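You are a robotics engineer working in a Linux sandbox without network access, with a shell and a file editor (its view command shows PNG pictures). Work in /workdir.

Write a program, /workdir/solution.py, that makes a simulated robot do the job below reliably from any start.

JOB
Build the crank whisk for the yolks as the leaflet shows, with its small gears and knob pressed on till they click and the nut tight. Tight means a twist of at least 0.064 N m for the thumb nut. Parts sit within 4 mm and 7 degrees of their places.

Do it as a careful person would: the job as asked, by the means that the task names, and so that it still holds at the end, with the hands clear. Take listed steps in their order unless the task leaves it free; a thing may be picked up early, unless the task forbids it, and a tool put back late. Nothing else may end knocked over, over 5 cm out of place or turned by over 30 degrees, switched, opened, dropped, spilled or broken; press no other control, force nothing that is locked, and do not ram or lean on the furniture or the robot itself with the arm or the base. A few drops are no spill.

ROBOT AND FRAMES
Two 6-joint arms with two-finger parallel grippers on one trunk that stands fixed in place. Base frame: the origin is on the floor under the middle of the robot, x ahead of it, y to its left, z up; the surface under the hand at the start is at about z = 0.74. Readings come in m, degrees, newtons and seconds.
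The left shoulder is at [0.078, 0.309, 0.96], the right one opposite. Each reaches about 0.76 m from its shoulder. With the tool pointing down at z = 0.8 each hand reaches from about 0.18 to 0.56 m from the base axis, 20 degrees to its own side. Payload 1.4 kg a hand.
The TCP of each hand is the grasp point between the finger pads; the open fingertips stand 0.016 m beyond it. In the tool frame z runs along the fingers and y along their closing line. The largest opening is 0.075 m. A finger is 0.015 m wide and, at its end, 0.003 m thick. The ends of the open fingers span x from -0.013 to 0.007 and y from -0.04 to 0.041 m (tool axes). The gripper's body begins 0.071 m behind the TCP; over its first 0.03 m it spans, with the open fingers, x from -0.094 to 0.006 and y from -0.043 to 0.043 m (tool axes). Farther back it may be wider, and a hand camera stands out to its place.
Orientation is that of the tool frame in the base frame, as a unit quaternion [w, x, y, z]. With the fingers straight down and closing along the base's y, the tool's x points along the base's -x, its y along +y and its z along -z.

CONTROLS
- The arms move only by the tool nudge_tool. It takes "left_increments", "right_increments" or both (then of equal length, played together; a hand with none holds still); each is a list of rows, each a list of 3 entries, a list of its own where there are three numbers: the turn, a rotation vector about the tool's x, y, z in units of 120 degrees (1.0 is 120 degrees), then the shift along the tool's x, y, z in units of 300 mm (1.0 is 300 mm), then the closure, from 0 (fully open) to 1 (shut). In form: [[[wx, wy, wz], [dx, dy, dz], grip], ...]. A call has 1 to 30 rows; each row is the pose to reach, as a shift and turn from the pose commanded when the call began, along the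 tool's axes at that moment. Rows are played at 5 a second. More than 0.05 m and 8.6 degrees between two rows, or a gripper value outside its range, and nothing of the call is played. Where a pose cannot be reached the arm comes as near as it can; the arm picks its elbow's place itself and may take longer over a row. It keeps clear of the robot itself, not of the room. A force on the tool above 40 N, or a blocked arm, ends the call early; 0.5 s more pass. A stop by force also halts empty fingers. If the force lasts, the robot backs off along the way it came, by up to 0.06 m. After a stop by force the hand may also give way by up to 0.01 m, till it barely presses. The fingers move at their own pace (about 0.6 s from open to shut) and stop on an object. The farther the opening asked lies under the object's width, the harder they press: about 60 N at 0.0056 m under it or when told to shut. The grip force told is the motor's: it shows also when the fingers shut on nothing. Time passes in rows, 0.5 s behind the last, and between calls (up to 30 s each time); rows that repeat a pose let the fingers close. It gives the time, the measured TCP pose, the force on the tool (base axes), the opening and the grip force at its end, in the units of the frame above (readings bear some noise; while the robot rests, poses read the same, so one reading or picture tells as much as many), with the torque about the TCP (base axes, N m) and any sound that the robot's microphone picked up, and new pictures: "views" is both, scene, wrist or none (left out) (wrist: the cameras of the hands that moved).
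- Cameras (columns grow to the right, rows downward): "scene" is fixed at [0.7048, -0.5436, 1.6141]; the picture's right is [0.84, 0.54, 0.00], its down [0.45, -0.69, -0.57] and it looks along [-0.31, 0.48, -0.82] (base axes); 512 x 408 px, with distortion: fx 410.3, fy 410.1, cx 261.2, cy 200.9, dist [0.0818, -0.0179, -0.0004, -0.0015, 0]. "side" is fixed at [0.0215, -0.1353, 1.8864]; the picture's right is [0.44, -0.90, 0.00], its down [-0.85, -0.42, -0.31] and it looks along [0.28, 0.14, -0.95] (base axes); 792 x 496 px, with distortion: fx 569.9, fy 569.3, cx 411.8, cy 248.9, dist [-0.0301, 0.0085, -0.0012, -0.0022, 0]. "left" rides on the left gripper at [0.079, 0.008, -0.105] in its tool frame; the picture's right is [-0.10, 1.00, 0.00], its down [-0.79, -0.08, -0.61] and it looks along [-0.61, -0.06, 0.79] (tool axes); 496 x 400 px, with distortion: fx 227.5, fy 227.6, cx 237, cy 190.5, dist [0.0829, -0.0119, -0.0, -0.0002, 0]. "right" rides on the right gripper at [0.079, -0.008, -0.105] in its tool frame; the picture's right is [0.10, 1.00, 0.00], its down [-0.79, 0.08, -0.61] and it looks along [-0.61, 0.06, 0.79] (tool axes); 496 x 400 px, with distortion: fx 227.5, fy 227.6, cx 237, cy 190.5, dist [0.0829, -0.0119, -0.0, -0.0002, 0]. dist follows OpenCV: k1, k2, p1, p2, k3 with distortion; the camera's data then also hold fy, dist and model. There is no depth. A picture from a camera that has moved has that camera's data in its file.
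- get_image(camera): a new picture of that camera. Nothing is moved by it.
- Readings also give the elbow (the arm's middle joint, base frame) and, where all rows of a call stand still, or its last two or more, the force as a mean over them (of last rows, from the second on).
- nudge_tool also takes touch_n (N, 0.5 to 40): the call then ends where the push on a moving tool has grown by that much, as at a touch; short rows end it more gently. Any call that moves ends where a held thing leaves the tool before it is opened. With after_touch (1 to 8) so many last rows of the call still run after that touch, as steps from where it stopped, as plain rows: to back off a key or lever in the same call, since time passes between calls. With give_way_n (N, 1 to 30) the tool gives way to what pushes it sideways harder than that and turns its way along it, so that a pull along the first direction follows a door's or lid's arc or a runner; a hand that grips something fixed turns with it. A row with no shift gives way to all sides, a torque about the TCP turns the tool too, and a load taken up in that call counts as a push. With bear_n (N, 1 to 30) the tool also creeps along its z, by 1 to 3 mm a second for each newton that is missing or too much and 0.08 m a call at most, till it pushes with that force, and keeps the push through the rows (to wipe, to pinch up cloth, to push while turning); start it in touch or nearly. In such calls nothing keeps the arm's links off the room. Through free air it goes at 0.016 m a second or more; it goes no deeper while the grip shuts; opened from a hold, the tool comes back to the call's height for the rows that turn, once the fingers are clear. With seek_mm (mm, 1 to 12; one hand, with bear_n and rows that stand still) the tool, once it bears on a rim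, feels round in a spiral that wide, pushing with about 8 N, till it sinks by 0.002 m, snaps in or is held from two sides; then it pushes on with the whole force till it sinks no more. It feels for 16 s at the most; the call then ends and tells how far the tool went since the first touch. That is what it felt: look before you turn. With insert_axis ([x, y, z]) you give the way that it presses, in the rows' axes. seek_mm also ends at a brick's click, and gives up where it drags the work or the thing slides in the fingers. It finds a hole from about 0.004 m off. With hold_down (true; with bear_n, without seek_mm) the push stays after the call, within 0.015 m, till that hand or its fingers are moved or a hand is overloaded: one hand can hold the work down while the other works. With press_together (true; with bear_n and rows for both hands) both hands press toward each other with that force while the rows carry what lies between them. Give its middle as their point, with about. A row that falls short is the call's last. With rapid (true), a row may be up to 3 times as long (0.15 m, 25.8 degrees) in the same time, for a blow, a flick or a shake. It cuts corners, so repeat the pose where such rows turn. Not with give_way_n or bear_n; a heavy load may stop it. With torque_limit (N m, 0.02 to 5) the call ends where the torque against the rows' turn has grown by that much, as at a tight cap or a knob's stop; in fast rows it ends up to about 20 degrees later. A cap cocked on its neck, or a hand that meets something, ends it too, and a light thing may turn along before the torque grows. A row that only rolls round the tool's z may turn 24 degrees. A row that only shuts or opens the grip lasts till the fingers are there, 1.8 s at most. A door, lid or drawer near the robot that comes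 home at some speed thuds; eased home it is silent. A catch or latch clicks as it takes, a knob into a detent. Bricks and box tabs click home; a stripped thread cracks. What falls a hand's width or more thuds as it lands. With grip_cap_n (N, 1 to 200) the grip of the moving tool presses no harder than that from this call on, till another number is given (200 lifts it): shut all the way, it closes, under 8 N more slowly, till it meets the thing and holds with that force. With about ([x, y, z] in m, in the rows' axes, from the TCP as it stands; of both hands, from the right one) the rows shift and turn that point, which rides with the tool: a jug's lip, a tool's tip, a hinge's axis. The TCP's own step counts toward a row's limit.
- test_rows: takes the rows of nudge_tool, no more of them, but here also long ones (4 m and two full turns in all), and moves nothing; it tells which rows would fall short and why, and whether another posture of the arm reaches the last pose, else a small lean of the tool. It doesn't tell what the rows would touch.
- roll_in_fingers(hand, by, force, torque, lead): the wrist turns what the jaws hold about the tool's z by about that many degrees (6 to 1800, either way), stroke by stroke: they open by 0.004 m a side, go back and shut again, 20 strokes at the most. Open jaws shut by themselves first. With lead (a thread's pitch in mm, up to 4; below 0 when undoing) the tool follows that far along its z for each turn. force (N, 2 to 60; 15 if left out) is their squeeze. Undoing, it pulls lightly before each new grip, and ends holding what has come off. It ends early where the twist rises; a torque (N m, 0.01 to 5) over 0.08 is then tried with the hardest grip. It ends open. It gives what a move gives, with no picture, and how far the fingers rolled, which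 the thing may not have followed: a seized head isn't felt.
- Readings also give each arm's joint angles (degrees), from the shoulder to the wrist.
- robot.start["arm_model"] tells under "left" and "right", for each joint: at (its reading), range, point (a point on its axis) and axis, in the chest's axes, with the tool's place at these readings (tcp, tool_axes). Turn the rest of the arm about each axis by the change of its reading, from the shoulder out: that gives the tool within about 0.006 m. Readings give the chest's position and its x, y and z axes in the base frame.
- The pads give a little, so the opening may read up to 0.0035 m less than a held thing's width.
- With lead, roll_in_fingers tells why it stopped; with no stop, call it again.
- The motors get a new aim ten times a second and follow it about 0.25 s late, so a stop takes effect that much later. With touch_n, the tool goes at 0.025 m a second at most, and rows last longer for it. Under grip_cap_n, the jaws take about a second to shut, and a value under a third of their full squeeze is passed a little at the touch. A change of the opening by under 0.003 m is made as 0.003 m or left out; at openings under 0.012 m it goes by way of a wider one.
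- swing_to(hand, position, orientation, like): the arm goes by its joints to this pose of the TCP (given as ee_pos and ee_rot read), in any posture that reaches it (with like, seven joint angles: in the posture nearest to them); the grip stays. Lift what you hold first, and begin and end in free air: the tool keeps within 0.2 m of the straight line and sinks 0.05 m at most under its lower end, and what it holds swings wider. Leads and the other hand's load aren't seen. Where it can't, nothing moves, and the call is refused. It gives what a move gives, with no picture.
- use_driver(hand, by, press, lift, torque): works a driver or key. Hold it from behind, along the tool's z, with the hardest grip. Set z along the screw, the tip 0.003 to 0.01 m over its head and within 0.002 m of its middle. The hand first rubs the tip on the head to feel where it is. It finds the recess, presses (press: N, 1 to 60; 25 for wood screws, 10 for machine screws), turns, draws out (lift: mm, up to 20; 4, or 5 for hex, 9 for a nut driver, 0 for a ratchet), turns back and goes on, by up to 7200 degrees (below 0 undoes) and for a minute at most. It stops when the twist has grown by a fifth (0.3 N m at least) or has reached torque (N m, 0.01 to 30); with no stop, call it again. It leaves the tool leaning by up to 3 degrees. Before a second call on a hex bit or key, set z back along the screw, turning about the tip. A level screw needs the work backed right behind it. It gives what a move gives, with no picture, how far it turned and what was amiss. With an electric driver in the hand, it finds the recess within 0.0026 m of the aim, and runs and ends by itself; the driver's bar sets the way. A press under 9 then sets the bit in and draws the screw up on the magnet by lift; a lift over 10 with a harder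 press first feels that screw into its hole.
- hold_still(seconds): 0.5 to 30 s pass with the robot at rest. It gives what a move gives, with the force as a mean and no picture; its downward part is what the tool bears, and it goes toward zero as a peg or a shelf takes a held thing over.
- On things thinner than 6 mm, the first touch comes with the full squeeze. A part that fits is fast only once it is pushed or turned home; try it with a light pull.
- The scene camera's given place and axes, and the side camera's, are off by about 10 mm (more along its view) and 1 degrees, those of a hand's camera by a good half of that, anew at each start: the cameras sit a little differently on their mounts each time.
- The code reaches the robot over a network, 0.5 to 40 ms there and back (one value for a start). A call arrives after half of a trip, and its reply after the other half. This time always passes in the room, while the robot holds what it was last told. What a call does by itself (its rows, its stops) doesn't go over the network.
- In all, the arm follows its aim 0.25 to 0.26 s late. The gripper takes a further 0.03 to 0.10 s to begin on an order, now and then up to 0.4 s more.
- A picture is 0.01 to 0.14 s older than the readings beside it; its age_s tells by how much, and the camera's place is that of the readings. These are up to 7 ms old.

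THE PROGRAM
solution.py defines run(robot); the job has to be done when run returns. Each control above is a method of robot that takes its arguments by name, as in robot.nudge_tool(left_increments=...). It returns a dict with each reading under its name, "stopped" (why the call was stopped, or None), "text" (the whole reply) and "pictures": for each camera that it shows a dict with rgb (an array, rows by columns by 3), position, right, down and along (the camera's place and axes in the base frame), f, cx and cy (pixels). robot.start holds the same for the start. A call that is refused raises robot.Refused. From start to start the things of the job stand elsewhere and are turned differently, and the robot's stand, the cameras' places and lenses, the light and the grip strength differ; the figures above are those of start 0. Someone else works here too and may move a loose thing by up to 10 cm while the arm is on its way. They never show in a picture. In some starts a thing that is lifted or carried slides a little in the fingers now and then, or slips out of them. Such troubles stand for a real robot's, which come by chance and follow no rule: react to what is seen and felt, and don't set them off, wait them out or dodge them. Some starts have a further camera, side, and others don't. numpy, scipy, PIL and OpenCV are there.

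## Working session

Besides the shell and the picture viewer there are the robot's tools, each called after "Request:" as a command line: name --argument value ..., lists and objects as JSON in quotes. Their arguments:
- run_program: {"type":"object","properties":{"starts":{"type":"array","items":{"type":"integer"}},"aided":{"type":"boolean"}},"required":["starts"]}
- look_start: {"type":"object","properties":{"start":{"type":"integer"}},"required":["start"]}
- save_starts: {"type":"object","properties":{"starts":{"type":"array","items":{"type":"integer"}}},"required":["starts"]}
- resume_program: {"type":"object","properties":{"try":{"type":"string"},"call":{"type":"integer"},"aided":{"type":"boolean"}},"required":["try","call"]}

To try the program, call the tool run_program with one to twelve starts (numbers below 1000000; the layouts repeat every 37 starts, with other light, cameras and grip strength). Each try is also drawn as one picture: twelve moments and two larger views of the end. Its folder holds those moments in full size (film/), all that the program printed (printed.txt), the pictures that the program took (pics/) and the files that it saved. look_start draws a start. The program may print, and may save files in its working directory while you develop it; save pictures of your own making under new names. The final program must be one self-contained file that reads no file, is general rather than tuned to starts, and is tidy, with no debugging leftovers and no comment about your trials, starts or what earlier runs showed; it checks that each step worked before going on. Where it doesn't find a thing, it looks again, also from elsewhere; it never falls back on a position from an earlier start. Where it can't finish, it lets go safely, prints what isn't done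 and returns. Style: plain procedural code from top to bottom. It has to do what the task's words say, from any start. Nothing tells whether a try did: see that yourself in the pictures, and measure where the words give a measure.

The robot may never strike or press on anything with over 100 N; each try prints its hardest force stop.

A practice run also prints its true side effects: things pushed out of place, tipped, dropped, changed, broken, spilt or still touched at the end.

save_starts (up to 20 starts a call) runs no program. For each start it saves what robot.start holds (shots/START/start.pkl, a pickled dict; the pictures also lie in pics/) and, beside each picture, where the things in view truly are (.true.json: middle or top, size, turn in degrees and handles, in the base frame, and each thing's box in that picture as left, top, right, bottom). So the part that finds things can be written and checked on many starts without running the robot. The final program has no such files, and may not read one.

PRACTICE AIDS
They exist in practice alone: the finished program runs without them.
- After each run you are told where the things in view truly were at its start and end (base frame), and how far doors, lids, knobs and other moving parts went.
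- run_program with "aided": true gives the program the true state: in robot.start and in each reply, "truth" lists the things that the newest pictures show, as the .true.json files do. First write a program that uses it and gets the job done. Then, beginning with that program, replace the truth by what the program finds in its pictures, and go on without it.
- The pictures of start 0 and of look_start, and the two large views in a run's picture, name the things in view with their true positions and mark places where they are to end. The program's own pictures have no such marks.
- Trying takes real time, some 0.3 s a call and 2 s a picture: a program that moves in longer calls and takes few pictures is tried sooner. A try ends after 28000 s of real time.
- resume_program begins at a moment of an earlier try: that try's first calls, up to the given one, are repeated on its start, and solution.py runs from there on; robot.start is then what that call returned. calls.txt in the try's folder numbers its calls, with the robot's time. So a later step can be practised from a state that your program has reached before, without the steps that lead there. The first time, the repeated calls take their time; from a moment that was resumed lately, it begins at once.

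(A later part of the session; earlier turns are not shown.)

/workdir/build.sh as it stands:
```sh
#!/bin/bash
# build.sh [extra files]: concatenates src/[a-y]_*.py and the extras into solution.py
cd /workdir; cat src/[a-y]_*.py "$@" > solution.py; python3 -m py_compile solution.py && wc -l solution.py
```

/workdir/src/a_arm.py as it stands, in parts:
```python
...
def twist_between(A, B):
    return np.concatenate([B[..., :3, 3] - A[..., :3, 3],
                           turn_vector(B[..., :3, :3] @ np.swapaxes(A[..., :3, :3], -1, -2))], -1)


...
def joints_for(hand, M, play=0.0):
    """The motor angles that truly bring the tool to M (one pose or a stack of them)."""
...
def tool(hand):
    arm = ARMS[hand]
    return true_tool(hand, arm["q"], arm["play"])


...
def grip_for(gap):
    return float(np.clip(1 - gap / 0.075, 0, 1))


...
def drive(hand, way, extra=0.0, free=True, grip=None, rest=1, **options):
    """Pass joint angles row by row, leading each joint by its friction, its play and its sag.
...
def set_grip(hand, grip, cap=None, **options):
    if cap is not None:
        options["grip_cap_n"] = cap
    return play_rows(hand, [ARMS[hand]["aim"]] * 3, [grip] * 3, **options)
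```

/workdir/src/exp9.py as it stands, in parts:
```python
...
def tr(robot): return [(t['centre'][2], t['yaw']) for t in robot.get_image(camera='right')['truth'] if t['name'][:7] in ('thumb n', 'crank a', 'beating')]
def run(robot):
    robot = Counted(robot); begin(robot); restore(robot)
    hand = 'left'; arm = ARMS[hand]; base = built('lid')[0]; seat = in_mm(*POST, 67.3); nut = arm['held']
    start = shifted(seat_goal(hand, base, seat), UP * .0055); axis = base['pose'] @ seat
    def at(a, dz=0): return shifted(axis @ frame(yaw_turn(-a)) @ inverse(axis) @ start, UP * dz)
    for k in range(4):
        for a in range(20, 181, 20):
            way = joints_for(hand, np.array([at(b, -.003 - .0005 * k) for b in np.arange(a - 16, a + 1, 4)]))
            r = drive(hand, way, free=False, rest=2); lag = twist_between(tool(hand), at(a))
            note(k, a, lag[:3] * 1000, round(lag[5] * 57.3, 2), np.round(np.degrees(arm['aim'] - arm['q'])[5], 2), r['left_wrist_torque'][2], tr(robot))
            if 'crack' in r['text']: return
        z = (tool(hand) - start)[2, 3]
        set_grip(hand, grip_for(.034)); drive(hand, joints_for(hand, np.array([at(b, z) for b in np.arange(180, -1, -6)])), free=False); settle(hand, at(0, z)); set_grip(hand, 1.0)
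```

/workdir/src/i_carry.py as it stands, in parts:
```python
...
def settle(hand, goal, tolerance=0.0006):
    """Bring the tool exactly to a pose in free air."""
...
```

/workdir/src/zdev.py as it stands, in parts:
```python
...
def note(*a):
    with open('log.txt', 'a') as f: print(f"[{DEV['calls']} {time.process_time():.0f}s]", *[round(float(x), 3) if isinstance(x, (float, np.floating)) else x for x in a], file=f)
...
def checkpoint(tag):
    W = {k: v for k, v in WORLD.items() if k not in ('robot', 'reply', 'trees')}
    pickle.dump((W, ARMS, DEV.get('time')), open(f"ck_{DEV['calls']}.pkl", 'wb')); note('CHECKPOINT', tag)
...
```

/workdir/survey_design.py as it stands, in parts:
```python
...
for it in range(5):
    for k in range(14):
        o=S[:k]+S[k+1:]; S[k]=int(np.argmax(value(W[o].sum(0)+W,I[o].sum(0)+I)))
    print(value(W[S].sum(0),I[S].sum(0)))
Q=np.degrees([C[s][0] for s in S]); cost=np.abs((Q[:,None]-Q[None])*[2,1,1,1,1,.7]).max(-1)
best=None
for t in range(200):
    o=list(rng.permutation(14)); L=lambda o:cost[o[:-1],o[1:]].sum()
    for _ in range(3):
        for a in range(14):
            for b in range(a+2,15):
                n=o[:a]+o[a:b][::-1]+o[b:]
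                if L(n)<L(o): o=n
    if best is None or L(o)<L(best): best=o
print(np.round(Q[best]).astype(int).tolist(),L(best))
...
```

```bash
cd /workdir; W=500 ./L '022*'
```

```text
== 022_start1
[708 0s] restored 020_start1 708
[710 0s] 0 20 [-0.79 -0.72 -0.27] -0.12 -0.03 0.05 [(0.784, 127.0), (0.878, 65.0), (0.899, 112.0)]
[712 0s] 0 40 [-0.74 -0.75 -0.18] -0.87 -0.77 0.03 [(0.784, 127.0), (0.878, 65.0), (0.899, 93.0)]
[714 0s] 0 60 [-0.77 -0.84 -0.17] -0.95 -0.7 0.03 [(0.784, 127.0), (0.878, 65.0), (0.899, 73.0)]
[716 0s] 0 80 [-1.17 -0.41 -0.31] -0.77 -0.55 0.02 [(0.784, 127.0), (0.878, 65.0), (0.899, 53.0)]
[718 0s] 0 100 [-0.38 -0.17 -0.24] -0.68 -0.58 0.04 [(0.784, 127.0), (0.878, 64.0), (0.899, 33.0)]
[720 0s] 0 120 [-1.02 -0.07 -0.36] -0.63 -0.47 0.03 [(0.784, 127.0), (0.878, 64.0), (0.899, 13.0)]
[722 0s] 0 140 [-1.24 0.19 -0.21] -0.46 -0.35 0.05 [(0.784, 127.0), (0.878, 64.0), (0.899, -8.0)]
[724 0s] 0 160 [-0.82 0.01 -0.34] -0.41 -0.3 0.03 [(0.784, 127.0), (0.878, 64.0), (0.899, -28.0)]
[726 0s] 0 180 [-0.24 0.24 -0.43] -0.33 -0.43 0.02 [(0.784, 127.0), (0.878, 64.0), (0.899, -48.0)]
[736 0s] 1 20 [-0.18 0.06 -1.65] -0.47 -0.64 0.04 [(0.784, 127.0), (0.878, 64.0), (0.899, -67.0)]
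[738 1s] 1 40 [-0.16 0.34 -1.2 ] -0.36 -0.6 0.0 [(0.784, 127.0), (0.878, 64.0), (0.899, -88.0)]
[740 1s] 1 60 [-0.18 -0.15 -1.19] -0.7 -0.77 0.01 [(0.784, 127.0), (0.878, 64.0), (0.899, -107.0)]
[742 1s] 1 80 [-0.05 -0.22 -1.1 ] -0.42 -0.54 0.05 [(0.784, 127.0), (0.878, 64.0), (0.899, -127.0)]
[744 1s] 1 100 [-0.12 -0.55 -1.09] -0.21 -0.29 0.04 [(0.784, 127.0), (0.878, 64.0), (0.899, -148.0)]
[746 1s] 1 120 [0. -0.67 -1.04] -0.27 -0.37 0.0 [(0.784, 127.0), (0.878, 64.0), (0.899, -168.0)]
[748 1s] 1 140 [-1.11 -1.2 -1.29] -0.46 -0.35 0.04 [(0.784, 127.0), (0.878, 64.0), (0.898, 172.0)]
[750 1s] 1 160 [-0.8 -1.07 -1.42] -0.15 -0.25 -0.02 [(0.784, 127.0), (0.878, 63.0), (0.899, 152.0)]
[752 1s] 1 180 [-1.02 -0.83 -1.43] -0.33 -0.45 0.02 [(0.784, 127.0), (0.878, 63.0), (0.899, 132.0)]
[760 1s] 2 20 [-0.47 -0.47 -0.56] -0.53 -0.39 0.02 [(0.784, 127.0), (0.878, 63.0), (0.898, 112.0)]
[762 1s] 2 40 [0.36 -0.75 -0.79] -0.76 -0.62 0.01 [(0.784, 127.0), (0.878, 63.0), (0.898, 92.0)]
[764 1s] 2 60 [0.11 -0.73 -0.71] -0.36 -0.26 0.01 [(0.784, 127.0), (0.878, 63.0), (0.898, 72.0)]
[766 1s] 2 80 [0.12 -0.8 -0.74] -0.77 -0.64 0.09 [(0.784, 127.0), (0.878, 63.0), (0.898, 52.0)]
[768 1s] 2 100 [-0.11 -1.15 -0.78] -0.44 -0.2 0.02 [(0.784, 127.0), (0.878, 63.0), (0.898, 32.0)]
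[770 1s] 2 120 [-0.23 -0.94 -0.78] -0.74 -0.52 0.03 [(0.784, 127.0), (0.878, 63.0), (0.898, 12.0)]
[772 1s] 2 140 [-0.42 -0.79 -0.89] -0.72 -0.61 0.05 [(0.784, 127.0), (0.878, 63.0), (0.898, -8.0)]
[774 1s] 2 160 [-0.43 -0.87 -0.76] -0.4 -0.3 0.01 [(0.784, 127.0), (0.878, 63.0), (0.898, -28.0)]
[776 1s] 2 180 [-0.13 -0.84 -0.83] -0.33 -0.28 0.02 [(0.784, 127.0), (0.878, 63.0), (0.898, -48.0)]
[783 1s] 3 20 [0.91 0.05 -0.66] -0.54 -0.53 0.04 [(0.784, 127.0), (0.878, 63.0), (0.898, -68.0)]
[785 1s] 3 40 [1.24 -0.26 -0.7 ] -0.77 -0.72 0.04 [(0.784, 127.0), (0.878, 63.0), (0.898, -87.0)]
[787 1s] 3 60 [1.21 -0.54 -0.61] -0.58 -0.58 0.05 [(0.784, 127.0), (0.878, 63.0), (0.898, -108.0)]
[789 1s] 3 80 [1.11 -0.8 -0.66] -0.42 -0.38 0.03 [(0.784, 127.0), (0.878, 63.0), (0.898, -128.0)]
[791 1s] 3 100 [1.18 -1.24 -0.5 ] -0.79 -0.65 0.05 [(0.784, 127.0), (0.878, 63.0), (0.898, -147.0)]
[793 1s] 3 120 [0.87 -1.35 -0.68] -0.63 -0.47 0.06 [(0.784, 127.0), (0.878, 63.0), (0.898, -167.0)]
[795 1s] 3 140 [0.17 -1.68 -0.62] -0.72 -0.51 0.07 [(0.784, 127.0), (0.878, 63.0), (0.898, 173.0)]
[797 1s] 3 160 [-0.43 -1.65 -0.48] -0.89 -0.71 0.02 [(0.784, 127.0), (0.878, 62.0), (0.897, 153.0)]
[799 1s] 3 180 [-0.72 -1.92 -0.54] -0.5 -0.27 0.03 [(0.784, 127.0), (0.878, 62.0), (0.897, 132.0)]
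```

```bash
cd /workdir && python3 - <<'E'
s=open('/workdir/src/exp9.py').read()
a=s.index('    for k in range(4):')
s=s[:a]+'''    z = 0
    for k in range(14):
        out = []; step = 60 if k < 4 else 15
        for a in range(step, 181, step):
            way = joints_for(hand, np.array([at(b, z - .003) for b in np.arange(a - step + 5, a + 1, 5)]))
            r = drive(hand, way, free=False, rest=2); lag = twist_between(tool(hand), at(a))
            out.append((round(-lag[5] * 57.3, 1), r['left_wrist_torque'][2]))
            if 'heard' in r['text']: note(k, a, out, tr(robot)); return
            if out[-1][0] > 1.2: out.append(tr(robot))
        z = (tool(hand) - start)[2, 3]; note(k, 1000 * z, out, tr(robot))
        set_grip(hand, grip_for(.034)); drive(hand, joints_for(hand, np.array([at(b, z) for b in np.arange(180, -1, -6)])), free=False); settle(hand, at(0, z)); set_grip(hand, 1.0); checkpoint('stroke')
        if len(out) > 18: return
'''
open('/workdir/src/exp9.py','w').write(s)
E
./build.sh src/zdev.py src/exp9.py
```

```text
2051 solution.py
```

Request:
resume_program --try "020_start1" --call 708 --aided true

```text
start 1: the program ran to its end; ended at 1647 s after 235 calls; force stops 0; side effects: whisk nut is still touched; picture: runs/023_start1/film.png
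truly, at the start (base frame, m): beating bowl middle [0.448, 0.18, 0.784], turned -90.0 degrees; wire beater middle [0.385, 0.33, 0.763], turned -52.0 degrees; wire beater middle [0.498, 0.318, 0.755], turned 114.0 degrees; gear lid middle [0.464, 0.582, 0.789], turned -121.0 degrees; drive gear middle [0.583, -0.228, 0.776], turned -87.0 degrees; gear cover middle [0.328, -0.139, 0.767], turned 59.0 degrees; crank arm middle [0.596, 0.23, 0.75], turned 154.0 degrees; small gear middle [0.419, 0.002, 0.758], turned 6.0 degrees; small gear middle [0.347, 0.231, 0.748], turned 96.0 degrees; thumb nut middle [0.407, 0.073, 0.747], turned -14.0 degrees; crank knob middle [0.557, -0.032, 0.762], turned 161.0 degrees; beater board middle [0.482, 0.467, 0.753], turned -71.0 degrees; gear board middle [0.478, -0.132, 0.745], turned -100.0 degrees
truly, at the end (base frame, m): beating bowl middle [0.418, 0.149, 0.784], turned -18.0 degrees; wire beater middle [0.393, 0.145, 0.798], turned -44.0 degrees; gear lid middle [0.398, 0.165, 0.857], turned -37.0 degrees; drive gear middle [0.434, 0.169, 0.859], turned 154.0 degrees; gear cover middle [0.418, 0.147, 0.851], turned -35.0 degrees; crank arm middle [0.43, 0.144, 0.878], turned -98.0 degrees; small gear middle [0.425, 0.123, 0.843], turned -131.0 degrees; small gear middle [0.393, 0.15, 0.844], turned -85.0 degrees; thumb nut middle [0.434, 0.169, 0.893], turned -32.0 degrees; crank knob middle [0.555, -0.037, 0.762], turned -134.0 degrees; gear board middle [0.478, -0.132, 0.745], turned -100.0 degrees; beater board middle [0.482, 0.467, 0.753], turned -71.0 degrees; whisk leaflet middle [0.79, 0.154, 0.873], turned -94.0 degrees
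```

```bash
cd /workdir; W=900 ./L '023*'
```

```text
== 023_start1
[708 0s] restored 020_start1 708
[712 0s] 0 0.822 [(0.7, -0.02), (0.5, 0.02), (0.1, 0.03)] [(0.784, 127.0), (0.878, 64.0), (0.899, -48.0)]
[719 0s] CHECKPOINT stroke
[723 0s] 1 0.222 [(0.1, 0.01), (0.4, 0.01), (0.3, 0.04)] [(0.784, 127.0), (0.878, 63.0), (0.898, 132.0)]
[731 0s] CHECKPOINT stroke
[735 0s] 2 -0.558 [(0.6, 0.04), (0.3, 0.06), (0.3, 0.02)] [(0.784, 127.0), (0.878, 63.0), (0.898, -48.0)]
[741 1s] CHECKPOINT stroke
[745 1s] 3 -0.952 [(0.5, 0.02), (0.4, 0.06), (0.3, -0.01)] [(0.784, 127.0), (0.878, 62.0), (0.897, 133.0)]
[753 1s] CHECKPOINT stroke
[766 1s] 4 -1.245 [(0.5, 0.05), (0.7, 0.03), (0.4, 0.01), (0.6, 0.04), (0.7, 0.03), (0.3, 0.03), (0.5, 0.02), (0.5, 0.06), (0.3, 0.02), (0.3, 0.08), (0.4, 0.01), (0.7, 0.03)] [(0.784, 127.0), (0.878, 62.0), (0.897, -46.0)]
[774 1s] CHECKPOINT stroke
[787 1s] 5 -1.743 [(0.3, 0.02), (0.7, 0.02), (0.3, -0.02), (0.7, 0.05), (0.5, 0.0), (0.3, 0.01), (0.3, 0.07), (0.7, 0.01), (0.3, 0.02), (0.6, 0.02), (0.3, 0.06), (0.3, 0.0)] [(0.784, 127.0), (0.878, 62.0), (0.896, 134.0)]
[793 1s] CHECKPOINT stroke
[806 1s] 6 -2.232 [(0.1, 0.0), (0.4, 0.04), (0.4, 0.04), (0.5, 0.0), (0.6, 0.02), (0.4, 0.0), (0.5, 0.02), (0.6, 0.04), (0.5, 0.03), (0.5, 0.02), (0.7, 0.02), (0.5, 0.03)] [(0.784, 127.0), (0.878, 62.0), (0.896, -45.0)]
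[812 1s] CHECKPOINT stroke
[825 1s] 7 -2.414 [(0.5, 0.03), (0.2, -0.01), (0.2, -0.01), (0.3, 0.06), (0.5, 0.0), (0.6, 0.01), (0.5, 0.01), (0.4, 0.05), (0.7, 0.02), (0.7, 0.04), (0.7, 0.03), (0.6, 0.05)] [(0.784, 127.0), (0.878, 61.0), (0.895, 136.0)]
[831 1s] CHECKPOINT stroke
[844 1s] 8 -3.132 [(0.2, 0.01), (0.2, -0.01), (0.3, 0.02), (0.7, 0.04), (0.6, 0.02), (0.2, 0.02), (0.2, 0.03), (0.5, 0.04), (0.4, 0.05), (0.5, 0.04), (0.7, 0.01), (0.6, 0.04)] [(0.784, 127.0), (0.878, 61.0), (0.895, -42.0)]
[851 1s] CHECKPOINT stroke
[864 1s] 9 -3.729 [(0.5, 0.02), (0.3, 0.01), (0.2, -0.01), (0.7, 0.06), (0.5, 0.02), (0.3, 0.01), (0.6, 0.07), (0.6, -0.03), (0.9, 0.02), (0.7, 0.0), (0.9, 0.04), (0.8, 0.0)] [(0.784, 127.0), (0.878, 61.0), (0.894, 139.0)]
[872 1s] CHECKPOINT stroke
[885 1s] 10 -4.047 [(0.7, 0.03), (0.9, 0.01), (0.3, 0.04), (0.7, 0.04), (0.5, 0.04), (0.2, 0.02), (0.6, 0.06), (0.4, 0.04), (0.7, 0.03), (0.8, 0.04), (0.6, 0.04), (0.7, 0.04)] [(0.784, 127.0), (0.878, 60.0), (0.894, -40.0)]
[890 1s] CHECKPOINT stroke
[903 1s] 11 -4.943 [(0.2, 0.05), (0.4, 0.01), (0.4, 0.02), (0.3, 0.03), (0.8, 0.04), (0.4, 0.06), (0.3, 0.03), (0.6, 0.04), (0.5, 0.03), (0.7, 0.01), (0.8, 0.02), (0.8, 0.07)] [(0.784, 127.0), (0.878, 59.0), (0.893, 140.0)]
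[911 1s] CHECKPOINT stroke
[935 2s] 12 -2.891 [(1.2, 0.09), (1.8, 0.17), [(0.784, 121.0), (0.878, 45.0), (0.893, 112.0)], (2.4, 0.25), [(0.784, 111.0), (0.878, 31.0), (0.893, 98.0)], (2.5, 0.3), [(0.784, 97.0), (0.878, 16.0), (0.893, 83.0)], (2.3, 0.28), [(0.784, 83.0), (0.878, 1.0), (0.893, 68.0)], (2.5, 0.33), [(0.784, 69.0), (0.878, -14.0), (0.893, 53.0)], (2.4, 0.32), [(0.784, 55.0), (0.878, -29.0), (0.893, 38.0)], (1.9, 0.26), [(0.784, 41.0), (0.879, -44.0), (0.893, 23.0)], (2.2, 0.26), [(0.784, 26.0), (0.879, -59.0), (0.894, 8.0)], (2.2, 0.3), [(0.784, 12.0), (0.879, -73.0), (0.894, -7.0)], (2.1, 0.35), [(0.784, -2.0), (0.879, -88.0), (0.894, -22.0)], (1.8, 0.26), [(0.784, -17.0), (0.879, -103.0), (0.894, -38.0)]] [(0.784, -17.0), (0.879, -103.0), (0.894, -38.0)]
[943 2s] CHECKPOINT stroke
```

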